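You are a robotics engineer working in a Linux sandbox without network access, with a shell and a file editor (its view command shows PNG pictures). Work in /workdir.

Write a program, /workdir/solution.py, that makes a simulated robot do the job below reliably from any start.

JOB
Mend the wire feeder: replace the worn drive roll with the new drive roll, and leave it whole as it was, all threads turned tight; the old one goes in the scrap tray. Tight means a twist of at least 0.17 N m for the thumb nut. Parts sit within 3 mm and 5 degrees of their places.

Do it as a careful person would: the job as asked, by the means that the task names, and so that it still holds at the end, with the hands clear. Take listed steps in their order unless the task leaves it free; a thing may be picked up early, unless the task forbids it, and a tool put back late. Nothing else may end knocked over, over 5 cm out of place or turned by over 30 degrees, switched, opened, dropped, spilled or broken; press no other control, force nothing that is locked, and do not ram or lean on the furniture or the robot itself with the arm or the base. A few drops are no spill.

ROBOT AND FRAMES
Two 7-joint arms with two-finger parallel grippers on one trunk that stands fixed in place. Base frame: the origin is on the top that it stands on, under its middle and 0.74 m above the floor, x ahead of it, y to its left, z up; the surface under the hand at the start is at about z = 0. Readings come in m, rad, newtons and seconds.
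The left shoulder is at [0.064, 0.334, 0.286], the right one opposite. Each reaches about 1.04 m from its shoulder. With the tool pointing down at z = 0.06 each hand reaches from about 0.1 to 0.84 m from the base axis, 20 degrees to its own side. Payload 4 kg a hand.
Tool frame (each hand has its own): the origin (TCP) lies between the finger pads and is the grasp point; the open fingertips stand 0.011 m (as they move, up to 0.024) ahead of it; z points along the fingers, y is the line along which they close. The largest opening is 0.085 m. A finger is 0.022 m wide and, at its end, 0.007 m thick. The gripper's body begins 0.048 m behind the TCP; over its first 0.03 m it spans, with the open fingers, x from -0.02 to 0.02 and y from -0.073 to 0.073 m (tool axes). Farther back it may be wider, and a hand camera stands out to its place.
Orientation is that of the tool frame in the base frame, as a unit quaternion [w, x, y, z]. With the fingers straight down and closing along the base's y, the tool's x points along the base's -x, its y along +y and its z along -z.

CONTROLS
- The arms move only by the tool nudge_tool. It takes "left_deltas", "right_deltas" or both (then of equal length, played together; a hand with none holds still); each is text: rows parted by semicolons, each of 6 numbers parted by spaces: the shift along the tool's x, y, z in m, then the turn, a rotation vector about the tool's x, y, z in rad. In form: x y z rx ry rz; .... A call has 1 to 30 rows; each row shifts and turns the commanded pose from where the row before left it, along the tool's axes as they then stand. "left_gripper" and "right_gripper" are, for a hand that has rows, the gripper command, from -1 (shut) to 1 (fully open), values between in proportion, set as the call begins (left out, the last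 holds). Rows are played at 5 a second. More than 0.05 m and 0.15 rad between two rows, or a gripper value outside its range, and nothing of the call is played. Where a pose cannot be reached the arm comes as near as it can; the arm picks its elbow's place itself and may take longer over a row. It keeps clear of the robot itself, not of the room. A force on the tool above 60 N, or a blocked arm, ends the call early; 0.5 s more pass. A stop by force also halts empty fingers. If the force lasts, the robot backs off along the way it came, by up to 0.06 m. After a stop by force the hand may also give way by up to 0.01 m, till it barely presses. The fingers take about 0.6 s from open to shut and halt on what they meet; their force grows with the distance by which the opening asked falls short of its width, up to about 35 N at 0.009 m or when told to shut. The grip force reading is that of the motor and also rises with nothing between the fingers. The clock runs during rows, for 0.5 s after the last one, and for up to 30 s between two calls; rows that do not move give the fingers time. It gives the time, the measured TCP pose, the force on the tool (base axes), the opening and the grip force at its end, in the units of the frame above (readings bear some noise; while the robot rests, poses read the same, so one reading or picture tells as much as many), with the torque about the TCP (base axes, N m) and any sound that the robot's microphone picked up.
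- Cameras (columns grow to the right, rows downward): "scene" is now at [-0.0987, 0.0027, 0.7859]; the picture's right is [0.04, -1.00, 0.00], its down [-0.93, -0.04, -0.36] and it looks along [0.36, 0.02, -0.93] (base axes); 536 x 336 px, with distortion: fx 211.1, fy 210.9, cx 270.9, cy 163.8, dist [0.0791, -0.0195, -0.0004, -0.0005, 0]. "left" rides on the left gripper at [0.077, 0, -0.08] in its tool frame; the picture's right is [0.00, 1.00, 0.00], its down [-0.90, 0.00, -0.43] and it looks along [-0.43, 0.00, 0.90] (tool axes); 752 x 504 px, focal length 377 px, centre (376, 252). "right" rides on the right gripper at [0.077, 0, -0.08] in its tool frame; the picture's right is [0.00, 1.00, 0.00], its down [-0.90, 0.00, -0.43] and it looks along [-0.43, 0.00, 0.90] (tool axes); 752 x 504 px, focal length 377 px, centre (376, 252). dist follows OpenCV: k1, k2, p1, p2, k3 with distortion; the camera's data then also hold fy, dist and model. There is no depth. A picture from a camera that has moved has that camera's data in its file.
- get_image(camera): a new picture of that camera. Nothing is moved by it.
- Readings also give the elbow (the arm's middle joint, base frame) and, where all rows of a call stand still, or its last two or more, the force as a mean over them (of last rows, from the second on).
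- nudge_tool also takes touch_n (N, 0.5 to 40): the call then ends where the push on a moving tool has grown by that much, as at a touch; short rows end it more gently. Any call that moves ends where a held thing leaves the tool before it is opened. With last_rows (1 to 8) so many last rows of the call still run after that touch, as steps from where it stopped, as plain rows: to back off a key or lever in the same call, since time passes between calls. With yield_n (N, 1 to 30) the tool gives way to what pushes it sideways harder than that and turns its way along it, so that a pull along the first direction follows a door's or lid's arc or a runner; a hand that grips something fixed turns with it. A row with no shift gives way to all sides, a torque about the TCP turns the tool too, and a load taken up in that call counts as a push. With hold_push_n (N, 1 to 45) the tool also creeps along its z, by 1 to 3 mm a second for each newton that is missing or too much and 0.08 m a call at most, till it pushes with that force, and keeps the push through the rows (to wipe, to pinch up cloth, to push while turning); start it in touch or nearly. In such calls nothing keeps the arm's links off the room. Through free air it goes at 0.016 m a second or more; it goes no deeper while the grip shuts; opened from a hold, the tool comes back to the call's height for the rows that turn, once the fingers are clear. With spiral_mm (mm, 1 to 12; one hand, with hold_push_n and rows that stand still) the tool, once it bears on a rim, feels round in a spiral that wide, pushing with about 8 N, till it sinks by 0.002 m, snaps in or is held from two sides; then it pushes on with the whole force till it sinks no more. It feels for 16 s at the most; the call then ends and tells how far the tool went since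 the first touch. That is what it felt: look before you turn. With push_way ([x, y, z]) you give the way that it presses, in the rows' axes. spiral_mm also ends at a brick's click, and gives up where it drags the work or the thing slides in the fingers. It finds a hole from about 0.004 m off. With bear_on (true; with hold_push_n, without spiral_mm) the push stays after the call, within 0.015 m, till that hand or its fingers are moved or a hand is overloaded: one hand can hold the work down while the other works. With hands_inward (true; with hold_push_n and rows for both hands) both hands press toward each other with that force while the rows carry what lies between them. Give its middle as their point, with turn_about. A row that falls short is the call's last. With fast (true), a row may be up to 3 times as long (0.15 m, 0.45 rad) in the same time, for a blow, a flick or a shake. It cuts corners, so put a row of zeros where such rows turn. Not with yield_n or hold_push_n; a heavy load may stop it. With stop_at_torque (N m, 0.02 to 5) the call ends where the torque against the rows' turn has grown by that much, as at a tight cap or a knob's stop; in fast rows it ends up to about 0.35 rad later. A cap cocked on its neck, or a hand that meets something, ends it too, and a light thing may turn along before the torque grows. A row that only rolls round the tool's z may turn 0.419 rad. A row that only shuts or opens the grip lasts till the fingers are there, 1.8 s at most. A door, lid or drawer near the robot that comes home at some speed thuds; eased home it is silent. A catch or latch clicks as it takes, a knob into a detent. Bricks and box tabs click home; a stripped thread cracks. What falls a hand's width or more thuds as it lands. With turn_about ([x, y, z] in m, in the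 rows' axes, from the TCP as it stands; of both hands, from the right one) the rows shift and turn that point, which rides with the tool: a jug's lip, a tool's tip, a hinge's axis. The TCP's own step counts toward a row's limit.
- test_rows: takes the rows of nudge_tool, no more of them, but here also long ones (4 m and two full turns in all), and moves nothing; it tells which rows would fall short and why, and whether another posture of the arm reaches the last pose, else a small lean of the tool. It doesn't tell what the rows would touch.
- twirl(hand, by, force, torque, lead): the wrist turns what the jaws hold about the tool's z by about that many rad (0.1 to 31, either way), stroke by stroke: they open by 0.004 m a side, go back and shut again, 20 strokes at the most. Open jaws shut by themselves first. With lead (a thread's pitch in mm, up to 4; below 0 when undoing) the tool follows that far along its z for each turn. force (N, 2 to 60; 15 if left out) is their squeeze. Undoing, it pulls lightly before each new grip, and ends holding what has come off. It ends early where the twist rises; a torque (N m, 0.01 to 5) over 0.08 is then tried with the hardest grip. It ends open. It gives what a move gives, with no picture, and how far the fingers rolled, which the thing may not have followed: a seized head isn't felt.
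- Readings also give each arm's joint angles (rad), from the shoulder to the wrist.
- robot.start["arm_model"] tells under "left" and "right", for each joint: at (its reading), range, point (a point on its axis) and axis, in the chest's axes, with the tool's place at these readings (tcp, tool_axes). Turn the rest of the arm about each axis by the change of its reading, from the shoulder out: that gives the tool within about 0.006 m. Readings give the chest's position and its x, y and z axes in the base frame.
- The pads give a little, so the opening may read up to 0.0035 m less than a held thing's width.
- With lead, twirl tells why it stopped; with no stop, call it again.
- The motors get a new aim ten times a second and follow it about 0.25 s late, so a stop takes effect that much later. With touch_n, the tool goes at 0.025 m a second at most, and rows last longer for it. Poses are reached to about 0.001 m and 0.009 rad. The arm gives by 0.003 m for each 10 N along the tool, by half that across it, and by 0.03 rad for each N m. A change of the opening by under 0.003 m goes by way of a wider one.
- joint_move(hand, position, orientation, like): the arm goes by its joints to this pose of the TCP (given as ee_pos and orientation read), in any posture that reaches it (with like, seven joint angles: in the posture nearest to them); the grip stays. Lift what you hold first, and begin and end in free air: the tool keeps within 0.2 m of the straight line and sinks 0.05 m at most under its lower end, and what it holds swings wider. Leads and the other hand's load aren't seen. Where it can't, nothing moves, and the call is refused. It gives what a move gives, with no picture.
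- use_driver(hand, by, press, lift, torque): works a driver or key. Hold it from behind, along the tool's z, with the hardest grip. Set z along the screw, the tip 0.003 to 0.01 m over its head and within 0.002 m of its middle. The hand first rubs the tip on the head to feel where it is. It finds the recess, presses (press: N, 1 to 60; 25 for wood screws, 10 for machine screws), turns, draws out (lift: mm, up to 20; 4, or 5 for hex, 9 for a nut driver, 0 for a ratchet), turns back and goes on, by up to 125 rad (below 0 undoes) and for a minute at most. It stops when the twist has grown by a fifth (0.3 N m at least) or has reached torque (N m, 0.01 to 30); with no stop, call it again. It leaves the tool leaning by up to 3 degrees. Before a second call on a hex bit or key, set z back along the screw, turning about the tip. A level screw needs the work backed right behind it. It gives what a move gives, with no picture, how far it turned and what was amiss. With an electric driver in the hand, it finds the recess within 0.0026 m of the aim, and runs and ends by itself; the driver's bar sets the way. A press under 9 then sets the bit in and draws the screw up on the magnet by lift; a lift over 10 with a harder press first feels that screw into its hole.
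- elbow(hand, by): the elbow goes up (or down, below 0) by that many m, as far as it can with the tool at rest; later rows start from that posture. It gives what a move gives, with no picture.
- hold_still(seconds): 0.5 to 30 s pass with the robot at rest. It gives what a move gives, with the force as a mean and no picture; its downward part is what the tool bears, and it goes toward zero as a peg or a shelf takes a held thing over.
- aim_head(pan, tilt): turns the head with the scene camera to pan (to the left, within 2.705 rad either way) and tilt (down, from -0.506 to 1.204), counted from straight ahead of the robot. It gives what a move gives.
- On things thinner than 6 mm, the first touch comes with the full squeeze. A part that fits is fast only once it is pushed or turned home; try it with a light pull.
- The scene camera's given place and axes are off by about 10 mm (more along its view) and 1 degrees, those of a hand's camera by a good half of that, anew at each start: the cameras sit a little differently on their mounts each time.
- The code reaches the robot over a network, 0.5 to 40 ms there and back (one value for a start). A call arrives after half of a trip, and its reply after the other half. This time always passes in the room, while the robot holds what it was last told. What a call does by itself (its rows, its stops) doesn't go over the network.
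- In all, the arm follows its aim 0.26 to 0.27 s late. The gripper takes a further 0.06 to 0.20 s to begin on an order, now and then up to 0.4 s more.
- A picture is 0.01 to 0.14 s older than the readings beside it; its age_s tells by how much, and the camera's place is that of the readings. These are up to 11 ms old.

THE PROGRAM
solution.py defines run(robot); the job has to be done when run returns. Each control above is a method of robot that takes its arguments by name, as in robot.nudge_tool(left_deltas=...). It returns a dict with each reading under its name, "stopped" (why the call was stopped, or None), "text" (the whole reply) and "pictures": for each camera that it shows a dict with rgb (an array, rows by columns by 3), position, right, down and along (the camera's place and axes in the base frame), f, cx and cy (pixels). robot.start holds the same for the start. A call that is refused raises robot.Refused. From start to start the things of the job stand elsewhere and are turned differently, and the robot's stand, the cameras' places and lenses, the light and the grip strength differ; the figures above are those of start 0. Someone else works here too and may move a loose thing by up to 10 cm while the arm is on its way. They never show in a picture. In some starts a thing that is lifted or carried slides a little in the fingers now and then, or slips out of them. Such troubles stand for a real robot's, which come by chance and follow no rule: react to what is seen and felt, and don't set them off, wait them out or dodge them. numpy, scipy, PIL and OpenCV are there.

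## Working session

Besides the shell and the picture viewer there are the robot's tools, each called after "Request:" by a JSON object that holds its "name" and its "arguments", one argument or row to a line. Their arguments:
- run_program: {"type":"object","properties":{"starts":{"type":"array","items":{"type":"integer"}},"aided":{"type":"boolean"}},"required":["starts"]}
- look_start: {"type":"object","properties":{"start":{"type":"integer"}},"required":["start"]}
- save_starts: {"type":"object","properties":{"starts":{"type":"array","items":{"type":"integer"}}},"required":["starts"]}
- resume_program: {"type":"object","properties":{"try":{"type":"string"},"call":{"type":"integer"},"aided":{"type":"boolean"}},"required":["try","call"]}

Start 0 reads:
clock: 0.0
left_ee_pos: [0.4546, -0.0691, 0.3829]
left_orientation: [0.0, 0.0, 1.0, 0.0]
left_wrist_force: [-1.1, -0.2, -0.3]
left_moment: [0.01, -0.01, -0.02]
left_gripper_width: 0.0851
left_grip_force: 0.0
left_joint angles: [0.813, 0.651, 0.07, 0.689, -0.044, 1.803, 2.374]
left_elbow: [0.2401, 0.1445, 0.6179]
right_ee_pos: [0.4011, -0.5092, 0.3346]
right_orientation: [0.0, 0.0, 1.0, 0.0]
right_wrist_force: [-0.4, -0.2, -0.1]
right_moment: [-0.03, 0.01, -0.01]
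right_gripper_width: 0.0853
right_grip_force: 0.0
right_joint angles: [-0.01, 0.192, 0.59, 1.583, -0.108, 1.4, -2.532]
right_elbow: [0.1431, -0.3392, 0.6971]
chest position: [0.0, 0.0, 0.2858]
chest axes: [[1.0, 0.0, 0.0], [0.0, 1.0, 0.0], [0.0, 0.0, 1.0]]
head pan, tilt: [0.042, 1.201]
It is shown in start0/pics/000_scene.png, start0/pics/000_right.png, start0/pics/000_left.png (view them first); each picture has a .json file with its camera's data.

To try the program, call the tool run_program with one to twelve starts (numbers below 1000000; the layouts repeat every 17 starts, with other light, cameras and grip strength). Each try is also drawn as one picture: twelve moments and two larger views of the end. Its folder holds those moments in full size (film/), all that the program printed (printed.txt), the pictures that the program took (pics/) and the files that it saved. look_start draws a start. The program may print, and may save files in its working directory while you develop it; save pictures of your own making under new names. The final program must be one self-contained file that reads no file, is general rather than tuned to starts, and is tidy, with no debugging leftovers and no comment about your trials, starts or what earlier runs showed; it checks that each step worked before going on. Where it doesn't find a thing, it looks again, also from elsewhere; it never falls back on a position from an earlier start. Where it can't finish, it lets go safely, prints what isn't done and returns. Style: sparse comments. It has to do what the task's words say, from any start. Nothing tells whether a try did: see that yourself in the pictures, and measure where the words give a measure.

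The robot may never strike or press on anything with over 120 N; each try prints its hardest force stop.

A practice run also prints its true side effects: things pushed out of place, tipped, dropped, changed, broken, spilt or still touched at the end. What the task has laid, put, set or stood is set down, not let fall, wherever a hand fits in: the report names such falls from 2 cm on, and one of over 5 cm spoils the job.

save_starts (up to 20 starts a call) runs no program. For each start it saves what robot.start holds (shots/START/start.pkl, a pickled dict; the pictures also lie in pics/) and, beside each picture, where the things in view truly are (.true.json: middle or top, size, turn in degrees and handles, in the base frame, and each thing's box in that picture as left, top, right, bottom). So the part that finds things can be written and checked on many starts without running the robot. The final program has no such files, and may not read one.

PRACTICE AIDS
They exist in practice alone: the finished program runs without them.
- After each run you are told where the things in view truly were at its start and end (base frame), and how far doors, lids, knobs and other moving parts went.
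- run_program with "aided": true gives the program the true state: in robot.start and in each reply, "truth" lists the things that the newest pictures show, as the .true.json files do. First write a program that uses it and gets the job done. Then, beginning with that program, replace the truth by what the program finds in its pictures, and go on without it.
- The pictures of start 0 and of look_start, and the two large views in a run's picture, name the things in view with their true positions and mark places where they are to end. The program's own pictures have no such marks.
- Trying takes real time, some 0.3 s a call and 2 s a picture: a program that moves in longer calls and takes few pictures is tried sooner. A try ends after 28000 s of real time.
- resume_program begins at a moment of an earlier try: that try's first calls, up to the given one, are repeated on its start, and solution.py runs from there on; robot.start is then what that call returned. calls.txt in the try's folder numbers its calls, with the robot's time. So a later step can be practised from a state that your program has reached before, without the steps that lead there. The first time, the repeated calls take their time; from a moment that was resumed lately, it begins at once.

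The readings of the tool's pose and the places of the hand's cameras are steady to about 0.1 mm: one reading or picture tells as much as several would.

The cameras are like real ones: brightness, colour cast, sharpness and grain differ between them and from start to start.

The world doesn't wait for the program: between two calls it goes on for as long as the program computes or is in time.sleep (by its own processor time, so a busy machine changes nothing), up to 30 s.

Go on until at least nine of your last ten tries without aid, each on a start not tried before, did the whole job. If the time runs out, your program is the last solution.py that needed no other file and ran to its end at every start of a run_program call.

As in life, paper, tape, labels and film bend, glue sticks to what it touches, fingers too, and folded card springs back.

```bash
cd /workdir; ls -laR . | head -50; for f in start0/pics/*.json; do echo $f; cat $f; echo; done; nproc; python3 -V
```

```text
.:
total 16
drwxr-xr-x  4 agent agent 4096 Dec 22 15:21 .
drwxr-xr-x 22 root  root  4096 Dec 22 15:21 ..
drwxr-xr-x  2 agent agent 4096 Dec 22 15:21 pics
drwxr-xr-x  3 agent agent 4096 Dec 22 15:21 start0

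./pics:
total 8
drwxr-xr-x 2 agent agent 4096 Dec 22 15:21 .
drwxr-xr-x 4 agent agent 4096 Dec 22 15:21 ..

./start0:
total 12
drwxr-xr-x 3 agent agent 4096 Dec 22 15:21 .
drwxr-xr-x 4 agent agent 4096 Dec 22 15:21 ..
drwxr-xr-x 2 agent agent 4096 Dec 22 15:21 pics

./start0/pics:
total 1056
drwxr-xr-x 2 agent agent   4096 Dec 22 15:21 .
drwxr-xr-x 3 agent agent   4096 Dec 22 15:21 ..
-rw-r--r-- 1 agent agent    196 Jan  1  1970 000_left.json
-rw-r--r-- 1 agent agent 435170 Jan  1  1970 000_left.png
-rw-r--r-- 1 agent agent    193 Jan  1  1970 000_right.json
-rw-r--r-- 1 agent agent 392391 Jan  1  1970 000_right.png
-rw-r--r-- 1 agent agent    277 Jan  1  1970 000_scene.json
-rw-r--r-- 1 agent agent 225975 Jan  1  1970 000_scene.png
start0/pics/000_left.json
{"position": [0.3769, -0.0689, 0.4621], "right": [0.0007, 1.0, 0.0006], "down": [0.9022, -0.0008, 0.4312], "along": [0.4312, 0.0003, -0.9022], "f": 376.7, "cx": 376.0, "cy": 252.0, "age_s": 0.024}
start0/pics/000_right.json
{"position": [0.3242, -0.5097, 0.4147], "right": [0.0005, 1.0, 0.0003], "down": [0.9024, -0.0007, 0.4309], "along": [0.4309, 0.0, -0.9024], "f": 376.7, "cx": 376.0, "cy": 252.0, "age_s": 0.037}
start0/pics/000_scene.json
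{"position": [-0.0987, 0.0027, 0.7859], "right": [0.0426, -0.9991, 0.0], "down": [-0.9312, -0.0397, -0.3624], "along": [0.362, 0.0154, -0.932], "f": 211.1, "cx": 270.9, "cy": 163.8, "fy": 210.9, "dist": [0.0791, -0.0195, -0.0004, -0.0005, 0], "model": "radial", "age_s": 0.023}
2
Python 3.13.15
```

View /workdir/start0/pics/000_scene.png

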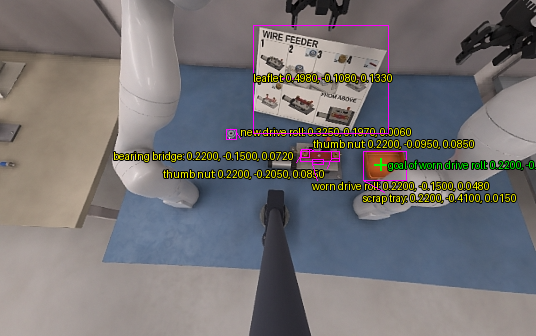

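View /workdir/start0/pics/000_right.png

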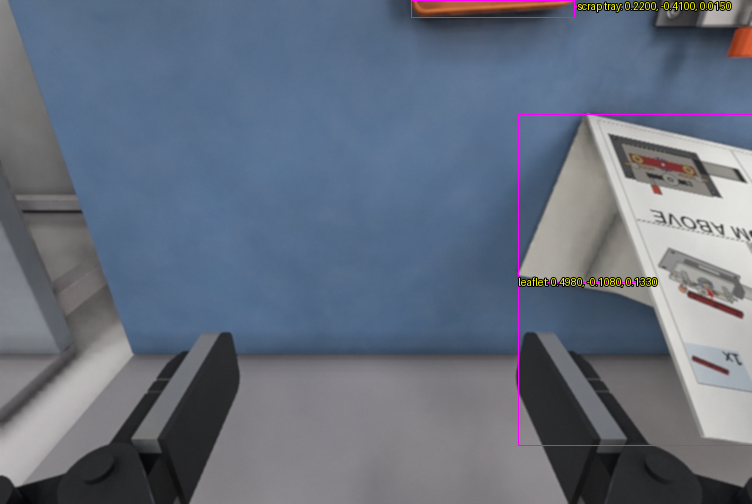

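View /workdir/start0/pics/000_left.png

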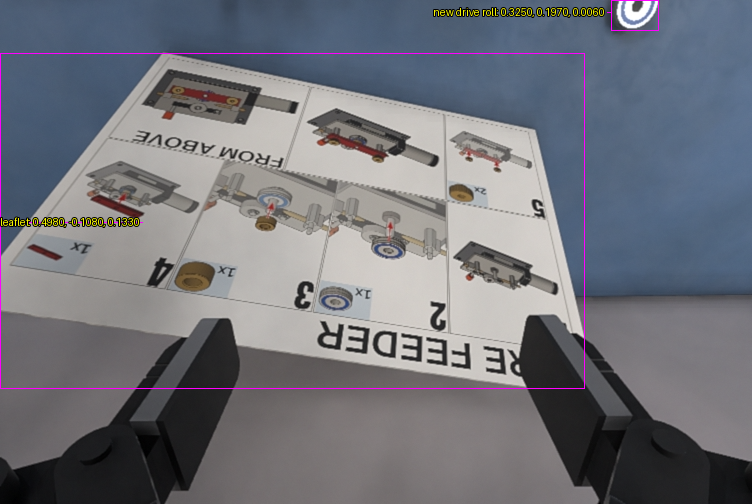

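Request:
{"name": "save_starts", "arguments": {
  "starts": [0,1,2,3,4,5,6,7,8,9,10,11,12,13,14,15,16]
}}

```text
shots/0: start.pkl, pics/000_scene.true.json, pics/000_right.true.json, pics/000_left.true.json
shots/1: start.pkl, pics/000_scene.true.json, pics/000_right.true.json, pics/000_left.true.json
shots/2: start.pkl, pics/000_scene.true.json, pics/000_right.true.json, pics/000_left.true.json
shots/3: start.pkl, pics/000_scene.true.json, pics/000_right.true.json, pics/000_left.true.json
shots/4: start.pkl, pics/000_scene.true.json, pics/000_right.true.json, pics/000_left.true.json
shots/5: start.pkl, pics/000_scene.true.json, pics/000_right.true.json, pics/000_left.true.json
shots/6: start.pkl, pics/000_scene.true.json, pics/000_right.true.json, pics/000_left.true.json
shots/7: start.pkl, pics/000_scene.true.json, pics/000_right.true.json, pics/000_left.true.json
shots/8: start.pkl, pics/000_scene.true.json, pics/000_right.true.json, pics/000_left.true.json
shots/9: start.pkl, pics/000_scene.true.json, pics/000_right.true.json, pics/000_left.true.json
shots/10: start.pkl, pics/000_scene.true.json, pics/000_right.true.json, pics/000_left.true.json
shots/11: start.pkl, pics/000_scene.true.json, pics/000_right.true.json, pics/000_left.true.json
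shots/12: start.pkl, pics/000_scene.true.json, pics/000_right.true.json, pics/000_left.true.json
shots/13: start.pkl, pics/000_scene.true.json, pics/000_right.true.json, pics/000_left.true.json
shots/14: start.pkl, pics/000_scene.true.json, pics/000_right.true.json, pics/000_left.true.json
shots/15: start.pkl, pics/000_scene.true.json, pics/000_right.true.json, pics/000_left.true.json
shots/16: start.pkl, pics/000_scene.true.json, pics/000_right.true.json, pics/000_left.true.json
```

```bash
cd /workdir; python3 -c "
from PIL import Image
im=Image.open('start0/pics/000_left.png').rotate(180).crop((160,100,752,460)); im=im.resize((im.width*3,im.height*3),Image.LANCZOS); im.save('pics/leaf0.png')"; ls shots shots/0 shots/0/*; cat shots/0/pics/*scene*.true.json
```

```text
shots/0/start.pkl

shots:
0
1
10
11
12
13
14
15
16
2
3
4
5
6
7
8
9

shots/0:
pics
start.pkl

shots/0/pics:
000_left.json
000_left.png
000_left.true.json
000_right.json
000_right.png
000_right.true.json
000_scene.json
000_scene.png
000_scene.true.json
{"time_s": 0.0, "things": [{"name": "new drive roll", "centre": [0.325, 0.197, 0.006], "size": [0.04, 0.04, 0.012], "yaw": 49.0, "tilt": 0, "foot_top_z": [0.0, 0.012], "box": [226, 129, 236, 139]}, {"name": "bearing bridge", "centre": [0.22, -0.15, 0.072], "size": [0.14, 0.026, 0.01], "yaw": -90.0, "tilt": 0, "foot_top_z": [0.067, 0.077], "box": [300, 151, 339, 161]}, {"name": "thumb nut", "centre": [0.22, -0.095, 0.085], "size": [0.025, 0.025, 0.017], "yaw": -90.0, "tilt": 0, "foot_top_z": [0.076, 0.093], "box": [301, 149, 309, 157]}, {"name": "thumb nut", "centre": [0.22, -0.205, 0.085], "size": [0.025, 0.025, 0.017], "yaw": -90.0, "tilt": 0, "foot_top_z": [0.076, 0.093], "box": [331, 151, 339, 158]}, {"name": "worn drive roll", "centre": [0.22, -0.15, 0.048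], "size": [0.04, 0.04, 0.012], "yaw": -90.0, "tilt": 0, "foot_top_z": [0.042, 0.054], "box": [312, 159, 323, 164]}, {"name": "scrap", "top": [0.22, -0.41, 0.004], "size": [0.134, 0.104], "yaw": -87.0}, {"name": "leaflet", "centre": [0.498, -0.108, 0.133], "size": [0.42, 0.193, 0.265], "yaw": -101.0, "tilt": 0, "foot_top_z": [0.0, 0.265], "box": [253, 25, 388, 133]}, {"name": "scrap tray", "centre": [0.22, -0.41, 0.015], "size": [0.14, 0.11, 0.03], "yaw": -87.0, "tilt": 0, "foot_top_z": [0.0, 0.03], "box": [363, 151, 406, 180]}]}
```

View /workdir/pics/leaf0.png

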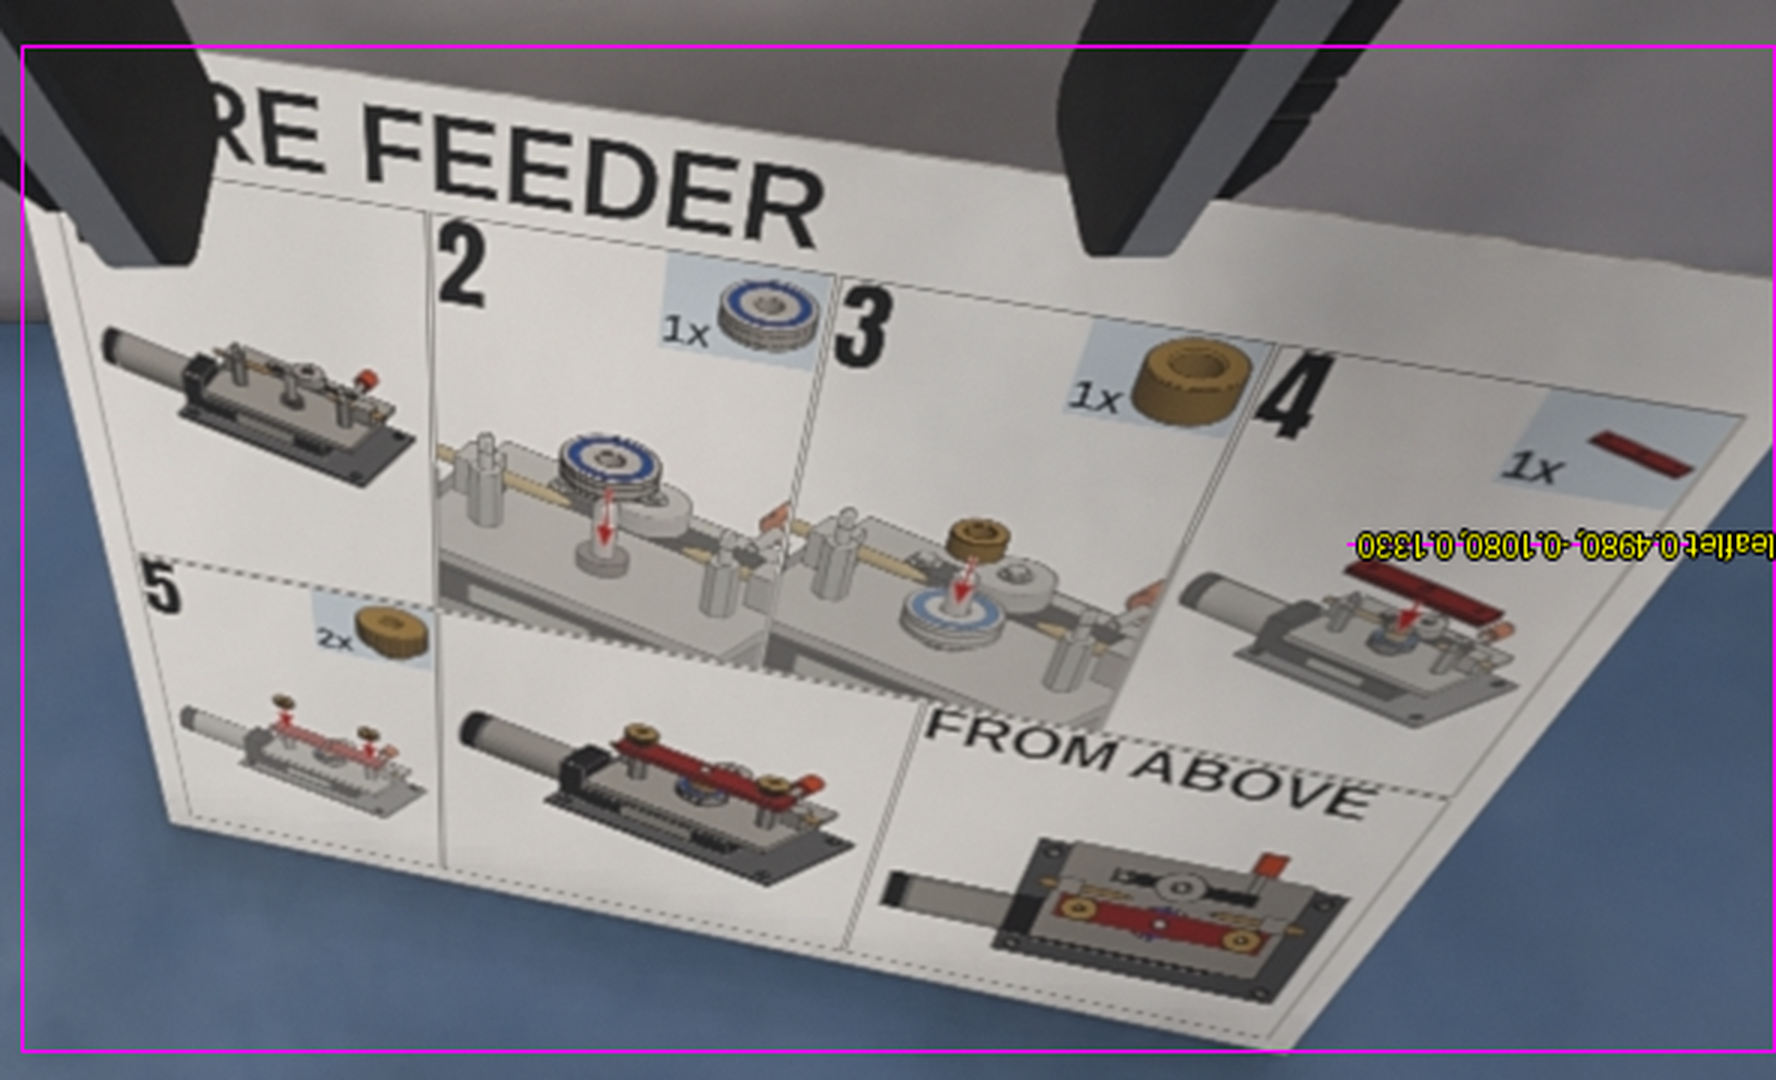

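```bash
cd /workdir; cat > dump.py <<'E'
import json,pickle,sys
import numpy as np
for s in range(17):
    st=pickle.load(open(f'shots/{s}/start.pkl','rb'))
    print('==',s, 'L',np.round(st['left_ee_pos'],2),'R',np.round(st['right_ee_pos'],2),'chest',st['chest position'],'head',st['head pan, tilt'], 'cam',np.round(st['pictures']['scene']['position'],3))
    seen=set()
    for c in ('scene','left','right'):
        for t in json.load(open(f'shots/{s}/pics/000_{c}.true.json'))['things']:
            k=(t['name'],tuple(t.get('centre',t.get('top'))))
            if k in seen or t['name']=='scrap': continue
            seen.add(k); print('  ',t['name'],k[1],t['size'],t.get('yaw'))
E
python3 dump.py
python3 - <<'E'
import pickle
st=pickle.load(open('/workdir/shots/0/start.pkl','rb'))
for k,v in st.items():
    if k=='pictures':
        print({c:{a:(b if a!='rgb' else (b.shape,b.dtype)) for a,b in p.items()} for c,p in v.items()})
    elif k!='text': print(k,':',v)
from PIL import Image
W=Image.new('RGB',(536*3,336*3))
for s in range(9): W.paste(Image.open(f'/workdir/shots/{s}/pics/000_scene.png'),(536*(s%3),336*(s//3)))
W.save('/workdir/pics/m1.png')
W=Image.new('RGB',(536*3,336*3))
for s in range(8): W.paste(Image.open(f'/workdir/shots/{s+9}/pics/000_scene.png'),(536*(s%3),336*(s//3)))
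W.save('/workdir/pics/m2.png')
E
```

```text
== 0 L [ 0.45 -0.07  0.38] R [ 0.4  -0.51  0.33] chest [0.0, 0.0, 0.2858] head [0.042, 1.201] cam [-0.099  0.003  0.786]
   new drive roll (0.325, 0.197, 0.006) [0.04, 0.04, 0.012] 49.0
   bearing bridge (0.22, -0.15, 0.072) [0.14, 0.026, 0.01] -90.0
   thumb nut (0.22, -0.095, 0.085) [0.025, 0.025, 0.017] -90.0
   thumb nut (0.22, -0.205, 0.085) [0.025, 0.025, 0.017] -90.0
   worn drive roll (0.22, -0.15, 0.048) [0.04, 0.04, 0.012] -90.0
   leaflet (0.498, -0.108, 0.133) [0.42, 0.193, 0.265] -101.0
   scrap tray (0.22, -0.41, 0.015) [0.14, 0.11, 0.03] -87.0
== 1 L [0.37 0.07 0.32] R [ 0.37 -0.27  0.37] chest [0.0001, -0.0001, 0.2856] head [-0.103, 1.166] cam [-0.096 -0.007  0.788]
   new drive roll (0.045, 0.154, 0.006) [0.04, 0.04, 0.012] 94.0
   spacer collar (0.262, -0.092, 0.06) [0.022, 0.022, 0.012] -45.0
   bearing bridge (0.262, -0.092, 0.072) [0.14, 0.026, 0.01] -45.0
   thumb nut (0.223, -0.053, 0.085) [0.025, 0.025, 0.017] -45.0
   thumb nut (0.3, -0.131, 0.085) [0.025, 0.025, 0.017] -45.0
   worn drive roll (0.262, -0.092, 0.048) [0.04, 0.04, 0.012] -45.0
   leaflet (0.5, 0.109, 0.133) [0.42, 0.193, 0.265] -50.0
   scrap tray (0.445, -0.276, 0.015) [0.14, 0.11, 0.03] -42.0
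== 2 L [ 0.54 -0.07  0.3 ] R [ 0.39 -0.51  0.37] chest [-0.0, -0.0001, 0.2858] head [0.112, 0.944] cam [-0.079  0.009  0.804]
   new drive roll (0.206, 0.063, 0.006) [0.04, 0.04, 0.012] -124.0
   bearing bridge (0.226, -0.127, 0.072) [0.14, 0.026, 0.01] -45.0
   thumb nut (0.187, -0.088, 0.085) [0.025, 0.025, 0.017] -45.0
   thumb nut (0.265, -0.166, 0.085) [0.025, 0.025, 0.017] -45.0
   worn drive roll (0.226, -0.127, 0.048) [0.04, 0.04, 0.012] -45.0
   leaflet (0.462, 0.054, 0.133) [0.42, 0.193, 0.265] -54.0
   scrap tray (0.41, -0.311, 0.015) [0.14, 0.11, 0.03] -42.0
== 3 L [0.42 0.41 0.37] R [0.38 0.02 0.38] chest [-0.0, 0.0, 0.2856] head [-0.206, 1.061] cam [-0.088 -0.015  0.795]
   new drive roll (0.456, 0.108, 0.006) [0.04, 0.04, 0.012] -148.0
   spacer collar (0.332, 0.163, 0.06) [0.022, 0.022, 0.012] -135.0
   bearing bridge (0.332, 0.163, 0.072) [0.14, 0.026, 0.01] -135.0
   thumb nut (0.371, 0.202, 0.085) [0.025, 0.025, 0.017] -135.0
   thumb nut (0.293, 0.124, 0.085) [0.025, 0.025, 0.017] -135.0
   worn drive roll (0.332, 0.163, 0.048) [0.04, 0.04, 0.012] -135.0
   leaflet (0.542, -0.043, 0.133) [0.42, 0.193, 0.265] -139.0
   scrap tray (0.149, -0.021, 0.015) [0.14, 0.11, 0.03] -132.0
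== 4 L [0.43 0.46 0.38] R [0.38 0.02 0.3 ] chest [-0.0, -0.0, 0.2857] head [0.672, 1.093] cam [-0.105  0.044  0.793]
   new drive roll (0.383, 0.326, 0.006) [0.04, 0.04, 0.012] 54.0
   spacer collar (0.332, 0.163, 0.06) [0.022, 0.022, 0.012] -135.0
   bearing bridge (0.332, 0.163, 0.072) [0.14, 0.026, 0.01] -135.0
   thumb nut (0.371, 0.202, 0.085) [0.025, 0.025, 0.017] -135.0
   thumb nut (0.293, 0.124, 0.085) [0.025, 0.025, 0.017] -135.0
   worn drive roll (0.332, 0.163, 0.048) [0.04, 0.04, 0.012] -135.0
   leaflet (0.569, -0.02, 0.133) [0.42, 0.193, 0.265] -144.0
   scrap tray (0.149, -0.021, 0.015) [0.14, 0.11, 0.03] -132.0
== 5 L [0.54 0.03 0.33] R [ 0.46 -0.6   0.28] chest [-0.0001, -0.0001, 0.2857] head [-0.593, 1.173] cam [-0.107 -0.036  0.788]
   new drive roll (0.139, -0.144, 0.006) [0.04, 0.04, 0.012] 176.0
   bearing bridge (0.262, -0.092, 0.072) [0.14, 0.026, 0.01] -45.0
   thumb nut (0.223, -0.053, 0.085) [0.025, 0.025, 0.017] -45.0
   thumb nut (0.3, -0.131, 0.085) [0.025, 0.025, 0.017] -45.0
   worn drive roll (0.262, -0.092, 0.048) [0.04, 0.04, 0.012] -45.0
   leaflet (0.446, 0.121, 0.133) [0.42, 0.193, 0.265] -49.0
   scrap tray (0.445, -0.276, 0.015) [0.14, 0.11, 0.03] -42.0
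== 6 L [0.44 0.41 0.35] R [0.38 0.03 0.31] chest [-0.0001, 0.0, 0.2859] head [0.258, 1.126] cam [-0.094  0.017  0.791]
   new drive roll (0.508, 0.289, 0.006) [0.04, 0.04, 0.012] 50.0
   spacer collar (0.332, 0.163, 0.06) [0.022, 0.022, 0.012] -135.0
   bearing bridge (0.332, 0.163, 0.072) [0.14, 0.026, 0.01] -135.0
   thumb nut (0.371, 0.202, 0.085) [0.025, 0.025, 0.017] -135.0
   thumb nut (0.293, 0.124, 0.085) [0.025, 0.025, 0.017] -135.0
   worn drive roll (0.332, 0.163, 0.048) [0.04, 0.04, 0.012] -135.0
   leaflet (0.548, 0.081, 0.133) [0.42, 0.193, 0.265] -136.0
   scrap tray (0.149, -0.021, 0.015) [0.14, 0.11, 0.03] -132.0
== 7 L [ 0.46 -0.04  0.38] R [ 0.42 -0.52  0.34] chest [0.0001, -0.0, 0.2858] head [-0.246, 1.051] cam [-0.088 -0.018  0.796]
   new drive roll (0.148, -0.043, 0.006) [0.04, 0.04, 0.012] -144.0
   bearing bridge (0.226, -0.198, 0.072) [0.14, 0.026, 0.01] -45.0
   thumb nut (0.187, -0.159, 0.085) [0.025, 0.025, 0.017] -45.0
   thumb nut (0.265, -0.237, 0.085) [0.025, 0.025, 0.017] -45.0
   worn drive roll (0.226, -0.198, 0.048) [0.04, 0.04, 0.012] -45.0
   leaflet (0.453, -0.017, 0.133) [0.42, 0.193, 0.265] -43.0
   scrap tray (0.41, -0.382, 0.015) [0.14, 0.11, 0.03] -42.0
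== 8 L [0.45 0.08 0.35] R [ 0.43 -0.46  0.35] chest [0.0001, -0.0, 0.2859] head [-0.106, 1.155] cam [-0.095 -0.007  0.789]
   new drive roll (0.019, 0.125, 0.006) [0.04, 0.04, 0.012] 175.0
   bearing bridge (0.262, -0.092, 0.072) [0.14, 0.026, 0.01] -45.0
   thumb nut (0.223, -0.053, 0.085) [0.025, 0.025, 0.017] -45.0
   thumb nut (0.301, -0.131, 0.085) [0.025, 0.025, 0.017] -45.0
   worn drive roll (0.262, -0.092, 0.048) [0.04, 0.04, 0.012] -45.0
   leaflet (0.5, 0.087, 0.133) [0.42, 0.193, 0.265] -45.0
   scrap tray (0.445, -0.276, 0.015) [0.14, 0.11, 0.03] -42.0
== 9 L [ 0.46 -0.01  0.37] R [ 0.42 -0.46  0.32] chest [-0.0001, -0.0, 0.2857] head [-0.195, 1.131] cam [-0.094 -0.013  0.79 ]
   new drive roll (0.256, 0.18, 0.006) [0.04, 0.04, 0.012] 136.0
   bearing bridge (0.22, -0.15, 0.072) [0.14, 0.026, 0.01] -90.0
   thumb nut (0.22, -0.095, 0.085) [0.025, 0.025, 0.017] -90.0
   thumb nut (0.22, -0.205, 0.085) [0.025, 0.025, 0.017] -90.0
   worn drive roll (0.22, -0.15, 0.048) [0.04, 0.04, 0.012] -90.0
   leaflet (0.483, -0.041, 0.133) [0.42, 0.193, 0.265] -93.0
   scrap tray (0.22, -0.41, 0.015) [0.14, 0.11, 0.03] -87.0
== 10 L [ 0.54 -0.09  0.3 ] R [ 0.42 -0.62  0.28] chest [-0.0, -0.0, 0.2856] head [-0.824, 1.117] cam [-0.113 -0.05   0.791]
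   new drive roll (0.146, -0.005, 0.006) [0.04, 0.04, 0.012] -38.0
   bearing bridge (0.262, -0.163, 0.072) [0.14, 0.026, 0.01] -45.0
   thumb nut (0.223, -0.124, 0.085) [0.025, 0.025, 0.017] -45.0
   thumb nut (0.3, -0.202, 0.085) [0.025, 0.025, 0.017] -45.0
   worn drive roll (0.262, -0.163, 0.048) [0.04, 0.04, 0.012] -45.0
   leaflet (0.441, -0.077, 0.133) [0.42, 0.193, 0.265] -45.0
   scrap tray (0.445, -0.347, 0.015) [0.14, 0.11, 0.03] -42.0
== 11 L [ 0.54 -0.06  0.3 ] R [ 0.41 -0.48  0.36] chest [-0.0001, -0.0, 0.2856] head [-0.414, 0.932] cam [-0.084 -0.033  0.805]
   new drive roll (0.17, -0.033, 0.006) [0.04, 0.04, 0.012] -83.0
   spacer collar (0.332, -0.163, 0.06) [0.022, 0.022, 0.012] -45.0
   bearing bridge (0.332, -0.163, 0.072) [0.14, 0.026, 0.01] -45.0
   thumb nut (0.293, -0.124, 0.085) [0.025, 0.025, 0.017] -45.0
   thumb nut (0.371, -0.202, 0.085) [0.025, 0.025, 0.017] -45.0
   worn drive roll (0.332, -0.163, 0.048) [0.04, 0.04, 0.012] -45.0
   leaflet (0.534, 0.047, 0.133) [0.42, 0.193, 0.265] -50.0
   scrap tray (0.516, -0.347, 0.015) [0.14, 0.11, 0.03] -42.0
== 12 L [0.43 0.5  0.29] R [0.38 0.02 0.34] chest [-0.0001, 0.0001, 0.286] head [0.726, 0.965] cam [-0.1    0.053  0.803]
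   new drive roll (0.546, 0.476, 0.006) [0.04, 0.04, 0.012] 166.0
   spacer collar (0.403, 0.234, 0.06) [0.022, 0.022, 0.012] -135.0
   bearing bridge (0.403, 0.234, 0.072) [0.14, 0.026, 0.01] -135.0
   thumb nut (0.442, 0.272, 0.085) [0.025, 0.025, 0.017] -135.0
   thumb nut (0.364, 0.195, 0.085) [0.025, 0.025, 0.017] -135.0
   worn drive roll (0.403, 0.234, 0.048) [0.04, 0.04, 0.012] -135.0
   scrap tray (0.219, 0.05, 0.015) [0.14, 0.11, 0.03] -132.0
   leaflet (0.669, 0.14, 0.133) [0.42, 0.193, 0.265] -118.0
== 13 L [0.37 0.07 0.35] R [ 0.51 -0.46  0.31] chest [0.0, 0.0, 0.2859] head [-0.677, 1.189] cam [-0.111 -0.039  0.787]
   new drive roll (0.23, 0.087, 0.006) [0.04, 0.04, 0.012] -125.0
   bearing bridge (0.262, -0.092, 0.072) [0.14, 0.026, 0.01] -45.0
   thumb nut (0.223, -0.053, 0.085) [0.025, 0.025, 0.017] -45.0
   thumb nut (0.3, -0.131, 0.085) [0.025, 0.025, 0.017] -45.0
   worn drive roll (0.262, -0.092, 0.048) [0.04, 0.04, 0.012] -45.0
   leaflet (0.523, 0.034, 0.133) [0.42, 0.193, 0.265] -49.0
   scrap tray (0.445, -0.276, 0.015) [0.14, 0.11, 0.03] -42.0
== 14 L [ 0.46 -0.01  0.38] R [ 0.4  -0.48  0.35] chest [0.0001, -0.0, 0.2859] head [-0.581, 1.079] cam [-0.1   -0.039  0.794]
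   new drive roll (0.25, -0.044, 0.006) [0.04, 0.04, 0.012] -100.0
   bearing bridge (0.22, -0.2, 0.072) [0.14, 0.026, 0.01] -90.0
   thumb nut (0.22, -0.145, 0.085) [0.025, 0.025, 0.017] -90.0
   thumb nut (0.22, -0.255, 0.085) [0.025, 0.025, 0.017] -90.0
   worn drive roll (0.22, -0.2, 0.048) [0.04, 0.04, 0.012] -90.0
   leaflet (0.486, -0.068, 0.133) [0.42, 0.193, 0.265] -108.0
   scrap tray (0.22, -0.46, 0.015) [0.14, 0.11, 0.03] -87.0
== 15 L [0.45 0.07 0.38] R [ 0.48 -0.39  0.28] chest [0.0, -0.0001, 0.2857] head [-0.309, 1.115] cam [-0.095 -0.021  0.791]
   new drive roll (0.147, 0.12, 0.006) [0.04, 0.04, 0.012] -39.0
   bearing bridge (0.262, -0.092, 0.072) [0.14, 0.026, 0.01] -45.0
   thumb nut (0.223, -0.053, 0.085) [0.025, 0.025, 0.017] -45.0
   thumb nut (0.3, -0.131, 0.085) [0.025, 0.025, 0.017] -45.0
   worn drive roll (0.262, -0.092, 0.048) [0.04, 0.04, 0.012] -45.0
   scrap tray (0.445, -0.276, 0.015) [0.14, 0.11, 0.03] -42.0
   leaflet (0.472, 0.062, 0.133) [0.42, 0.193, 0.265] -36.0
== 16 L [ 0.46 -0.02  0.37] R [ 0.51 -0.55  0.29] chest [-0.0001, 0.0, 0.2856] head [-0.344, 1.061] cam [-0.091 -0.025  0.795]
   new drive roll (0.065, -0.134, 0.006) [0.04, 0.04, 0.012] 123.0
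   bearing bridge (0.262, -0.163, 0.072) [0.14, 0.026, 0.01] -45.0
   thumb nut (0.223, -0.124, 0.085) [0.025, 0.025, 0.017] -45.0
   thumb nut (0.3, -0.202, 0.085) [0.025, 0.025, 0.017] -45.0
   worn drive roll (0.262, -0.163, 0.048) [0.04, 0.04, 0.012] -45.0
   leaflet (0.414, 0.01, 0.133) [0.42, 0.193, 0.265] -51.0
   scrap tray (0.445, -0.347, 0.015) [0.14, 0.11, 0.03] -42.0
stopped : None
clock : 0.0
left_ee_pos : [0.4546, -0.0691, 0.3829]
left_orientation : [0.0, 0.0, 1.0, 0.0]
left_wrist_force : [-1.1, -0.2, -0.3]
left_moment : [0.01, -0.01, -0.02]
left_gripper_width : 0.0851
left_grip_force : 0.0
left_joint angles : [0.813, 0.651, 0.07, 0.689, -0.044, 1.803, 2.374]
left_elbow : [0.2401, 0.1445, 0.6179]
right_ee_pos : [0.4011, -0.5092, 0.3346]
right_orientation : [0.0, 0.0, 1.0, 0.0]
right_wrist_force : [-0.4, -0.2, -0.1]
right_moment : [-0.03, 0.01, -0.01]
right_gripper_width : 0.0853
right_grip_force : 0.0
right_joint angles : [-0.01, 0.192, 0.59, 1.583, -0.108, 1.4, -2.532]
right_elbow : [0.1431, -0.3392, 0.6971]
chest position : [0.0, 0.0, 0.2858]
chest axes : [[1.0, 0.0, 0.0], [0.0, 1.0, 0.0], [0.0, 0.0, 1.0]]
head pan, tilt : [0.042, 1.201]
{'scene': {'position': array([-0.0987,  0.0027,  0.7859]), 'right': array([ 0.0426, -0.9991,  0.    ]), 'down': array([-0.9312, -0.0397, -0.3624]), 'along': array([ 0.362 ,  0.0154, -0.932 ]), 'f': 211.1, 'cx': 270.9, 'cy': 163.8, 'fy': 210.9, 'dist': array([ 0.0791, -0.0195, -0.0004, -0.0005,  0.    ]), 'model': 'radial', 'age_s': 0.023, 'rgb': ((336, 536, 3), dtype('uint8'))}, 'right': {'position': array([ 0.3242, -0.5097,  0.4147]), 'right': array([5.e-04, 1.e+00, 3.e-04]), 'down': array([ 9.024e-01, -7.000e-04,  4.309e-01]), 'along': array([ 0.4309,  0.    , -0.9024]), 'f': 376.7, 'cx': 376.0, 'cy': 252.0, 'age_s': 0.037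, 'rgb': ((504, 752, 3), dtype('uint8'))}, 'left': {'position': array([ 0.3769, -0.0689,  0.4621]), 'right': array([7.e-04, 1.e+00, 6.e-04]), 'down': array([ 9.022e-01, -8.000e-04,  4.312e-01]), 'along': array([ 4.312e-01,  3.000e-04, -9.022e-01]), 'f': 376.7, 'cx': 376.0, 'cy': 252.0, 'age_s': 0.024, 'rgb': ((504, 752, 3), dtype('uint8'))}}
arm_model : {'left': {'at': [0.81402, 0.65031, 0.07051, 0.68993, -0.04381, 1.80223, 2.37365], 'range': [[-3.05433, 3.05433], [-2.19911, 2.19911], [-3.05433, 3.05433], [0.03491, 2.53073], [-3.05433, 3.05433], [-2.04204, 2.04204], [-3.05433, 3.05433]], 'point': [[0.06, 0.33, -0.1283], [0.0639, 0.3337, 0.0], [0.156, 0.2455, 0.1675], [0.239, 0.1482, 0.3346], [0.3806, 0.0027, 0.3822], [0.4546, -0.0691, 0.4065], [0.4545, -0.0692, 0.2391]], 'axis': [[0.0, 0.0, -1.0], [0.7271, 0.6865, 0.0], [0.4156, -0.4402, 0.7959], [0.6868, 0.7256, 0.0427], [0.7001, -0.6761, 0.2295], [0.6947, 0.7193, 0.0], [0.0001, 0.0, -1.0]], 'slides': [False, False, False, False, False, False, False], 'tcp': [0.4545, -0.0692, 0.097], 'tool_axes': [[-1.0, 0.0, -0.0001], [0.0, 1.0, 0.0], [0.0001, 0.0, -1.0]]}, 'right': {'at': [-0.00977, 0.19129, 0.5901, 1.58319, -0.10751, 1.39975, -2.53195], 'range': [[-3.05433, 3.05433], [-2.19911, 2.19911], [-3.05433, 3.05433], [0.03491, 2.53073], [-3.05433, 3.05433], [-2.04204, 2.04204], [-3.05433, 3.05433]], 'point': [[0.06, -0.33, -0.1283], [0.0599, -0.3354, 0.0], [0.0999, -0.3421, 0.2066], [0.1434, -0.3373, 0.4124], [0.3153, -0.4496, 0.3763], [0.401, -0.5093, 0.3583], [0.4011, -0.5091, 0.1908]], 'axis': [[0.0, 0.0, 1.0], [0.0098, 1.0, 0.0], [-0.1901, 0.0019, -0.9818], [0.5544, 0.8255, -0.1058], [-0.8078, 0.5643, 0.1702], [0.5726, 0.8198, -0.0001], [0.0, 0.0001, 1.0]], 'slides': [False, False, False, False, False, False, False], 'tcp':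 [0.4011, -0.5091, 0.0488], 'tool_axes': [[-1.0, 0.0, 0.0], [0.0, 1.0, -0.0001], [0.0, -0.0001, -1.0]]}}
```

View /workdir/pics/m1.png

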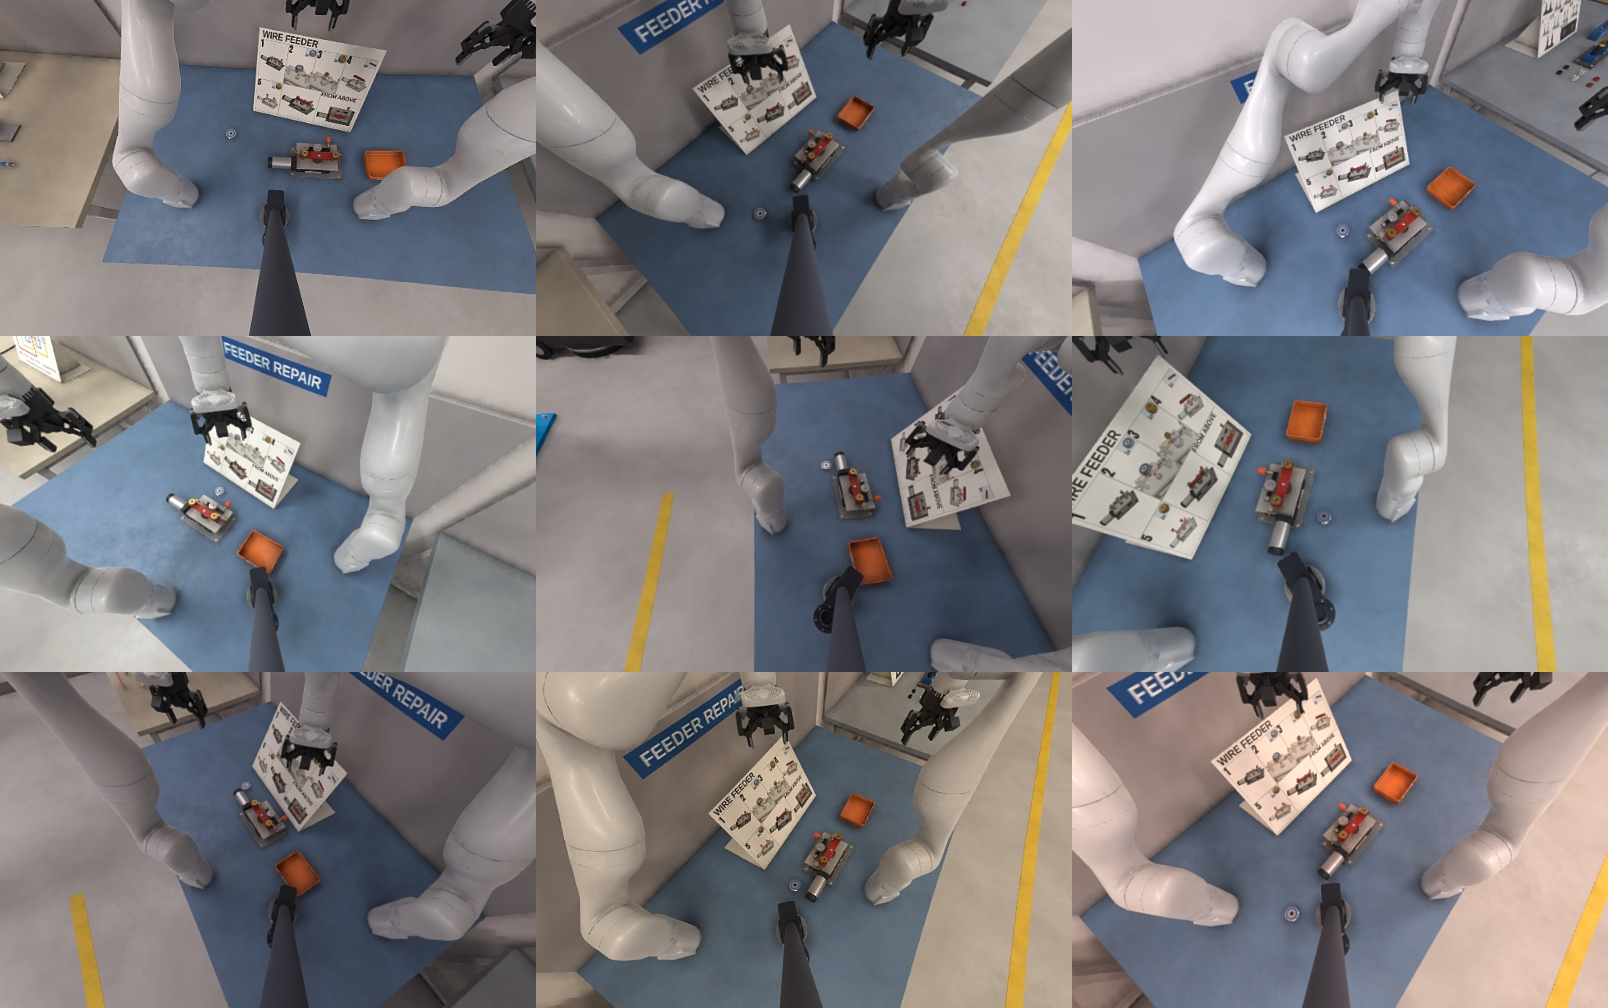

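View /workdir/pics/m2.png

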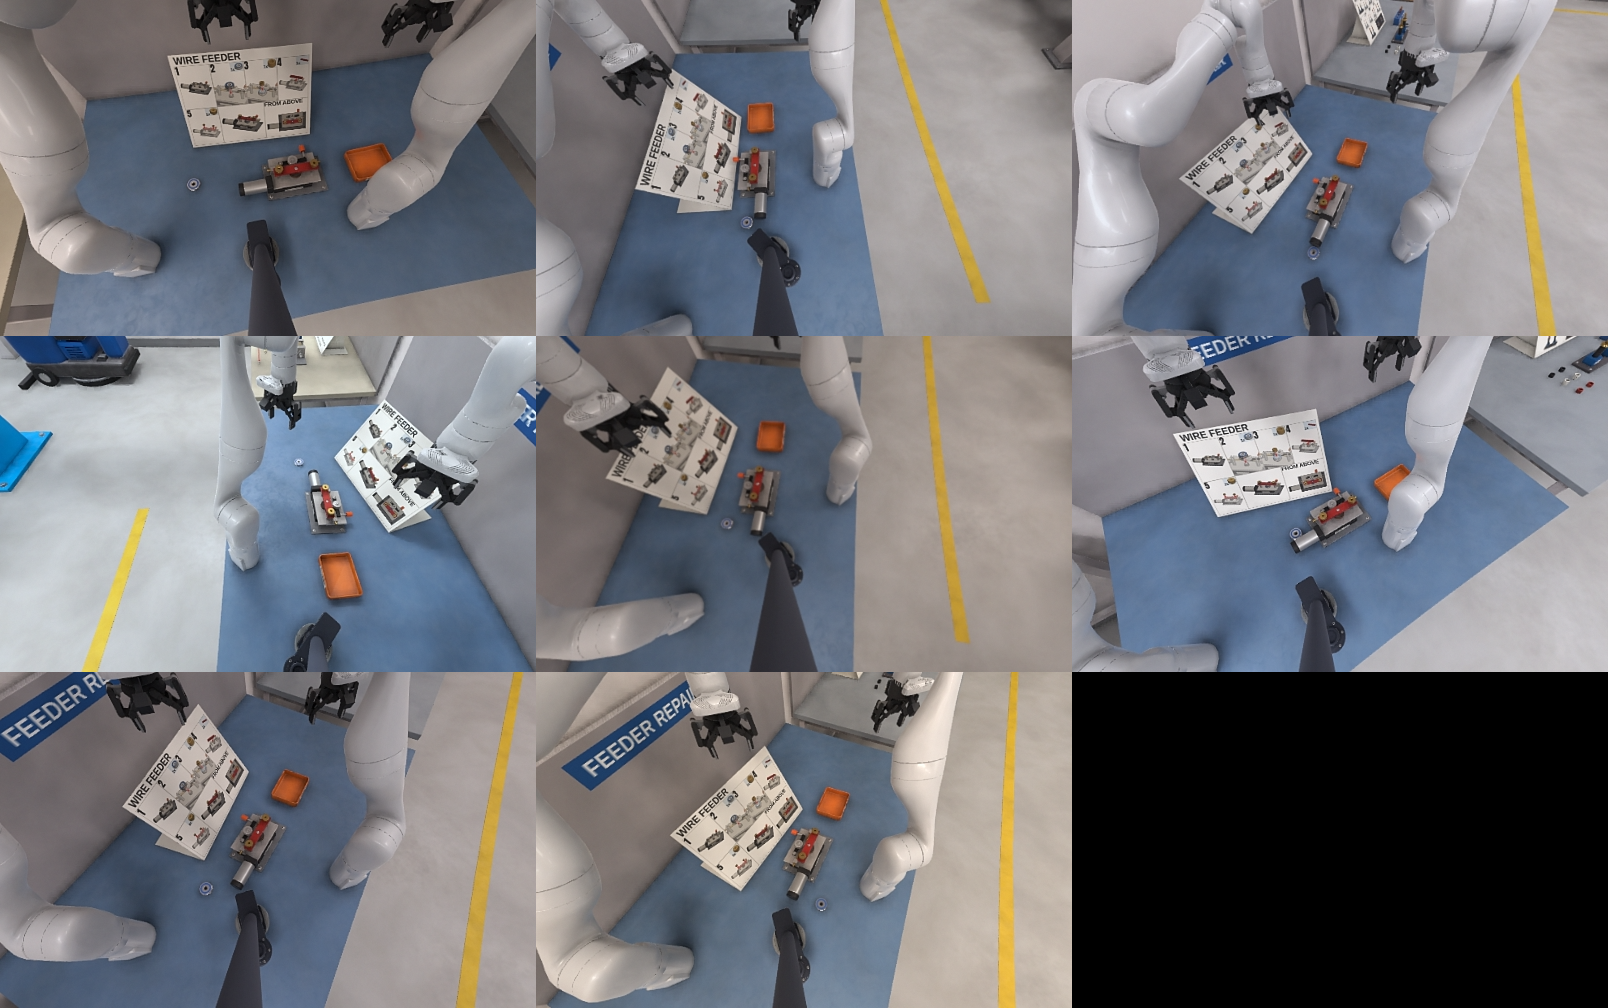

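```bash
cd /workdir; cat > solution.py <<'E'
import numpy as np, pickle, time
from scipy.spatial.transform import Rotation as Rot

def down(yaw):
    c,s=np.cos(yaw),np.sin(yaw)
    return np.array([[c,s,0],[s,-c,0],[0,0,-1.]])

class A:
    def __init__(s,robot,hand):
        s.r=robot; s.h=hand; s.last=robot.start
    def pose(s):
        q=s.last[s.h+'_orientation']
        return np.array(s.last[s.h+'_ee_pos']), Rot.from_quat([q[1],q[2],q[3],q[0]]).as_matrix()
    def move(s,p,R,step=0.04,grip=None,**kw):
        p0,R0=s.pose(); p=np.array(p,float)
        rv=Rot.from_matrix(R0.T@R).as_rotvec()
        n=int(max(1,np.ceil(np.linalg.norm(p-p0)/step),np.ceil(np.linalg.norm(rv)/0.14)))
        rows=[];Rc=R0
        for i in range(n):
            rows.append(np.r_[Rc.T@(p-p0)/n,rv/n]); Rc=Rc@Rot.from_rotvec(rv/n).as_matrix()
        a={s.h+'_deltas':'; '.join(' '.join('%.6f'%x for x in r) for r in rows)}
        if grip is not None: a[s.h+'_gripper']=grip
        s.last=s.r.nudge_tool(**a,**kw)
        p1,R1=s.pose()
        print('move',np.round(p,4),'err',np.round((p1-p)*1e3,2),np.round(Rot.from_matrix(R.T@R1).as_rotvec(),4),s.last['stopped'],s.last[s.h+'_joint angles'],list(s.last['pictures']),s.last['clock'])
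def run(robot):
    a=A(robot,'right')
    print(robot.start['text'])
    c=np.array([0.22,-0.15,0])
    shots=[]
    def pic():
        r=robot.get_image(camera='right'); shots.append(r); return r
    a.move(c+[0,0,0.3],down(np.pi))
    print(a.last['text'], list(a.last))
    r=pic(); print(r['text'],list(r))
    a.move(c+[0.0,0,0.14],down(np.pi)); r=pic(); print(r.get('truth'))
    a.move(c+[0.04,0,0.13],down(np.pi)); pic()
    a.move(c+[0,0,0.14],down(-np.pi/2)); pic()
    a.move(c+[0,0,0.14],down(np.pi));
    a.move(c+[0,0,0.14],down(np.pi/2)); pic()
    a.move(c+[0,0,0.14],down(np.pi));
    R=down(np.pi)@Rot.from_rotvec([0,-0.6,0]).as_matrix()
    a.move(c+[-0.02,0,0.12],R); pic()
    a.move(c+[0,0,0.2],down(np.pi));
    for g in (0.5,0,-0.25,-0.5,-0.75,-1):
        a.move(c+[0,0,0.2],down(np.pi),grip=g); print(g,a.last['right_gripper_width'],a.last['right_grip_force'])
        r=pic(); print(r.get('right_gripper_width'))
    print(robot.test_rows(right_deltas='0 0 0 0 0 3; 0.3 0 0 0 0 0'))
    pickle.dump(shots,open('shots.pkl','wb'))
E
```

```text
(no output)
```

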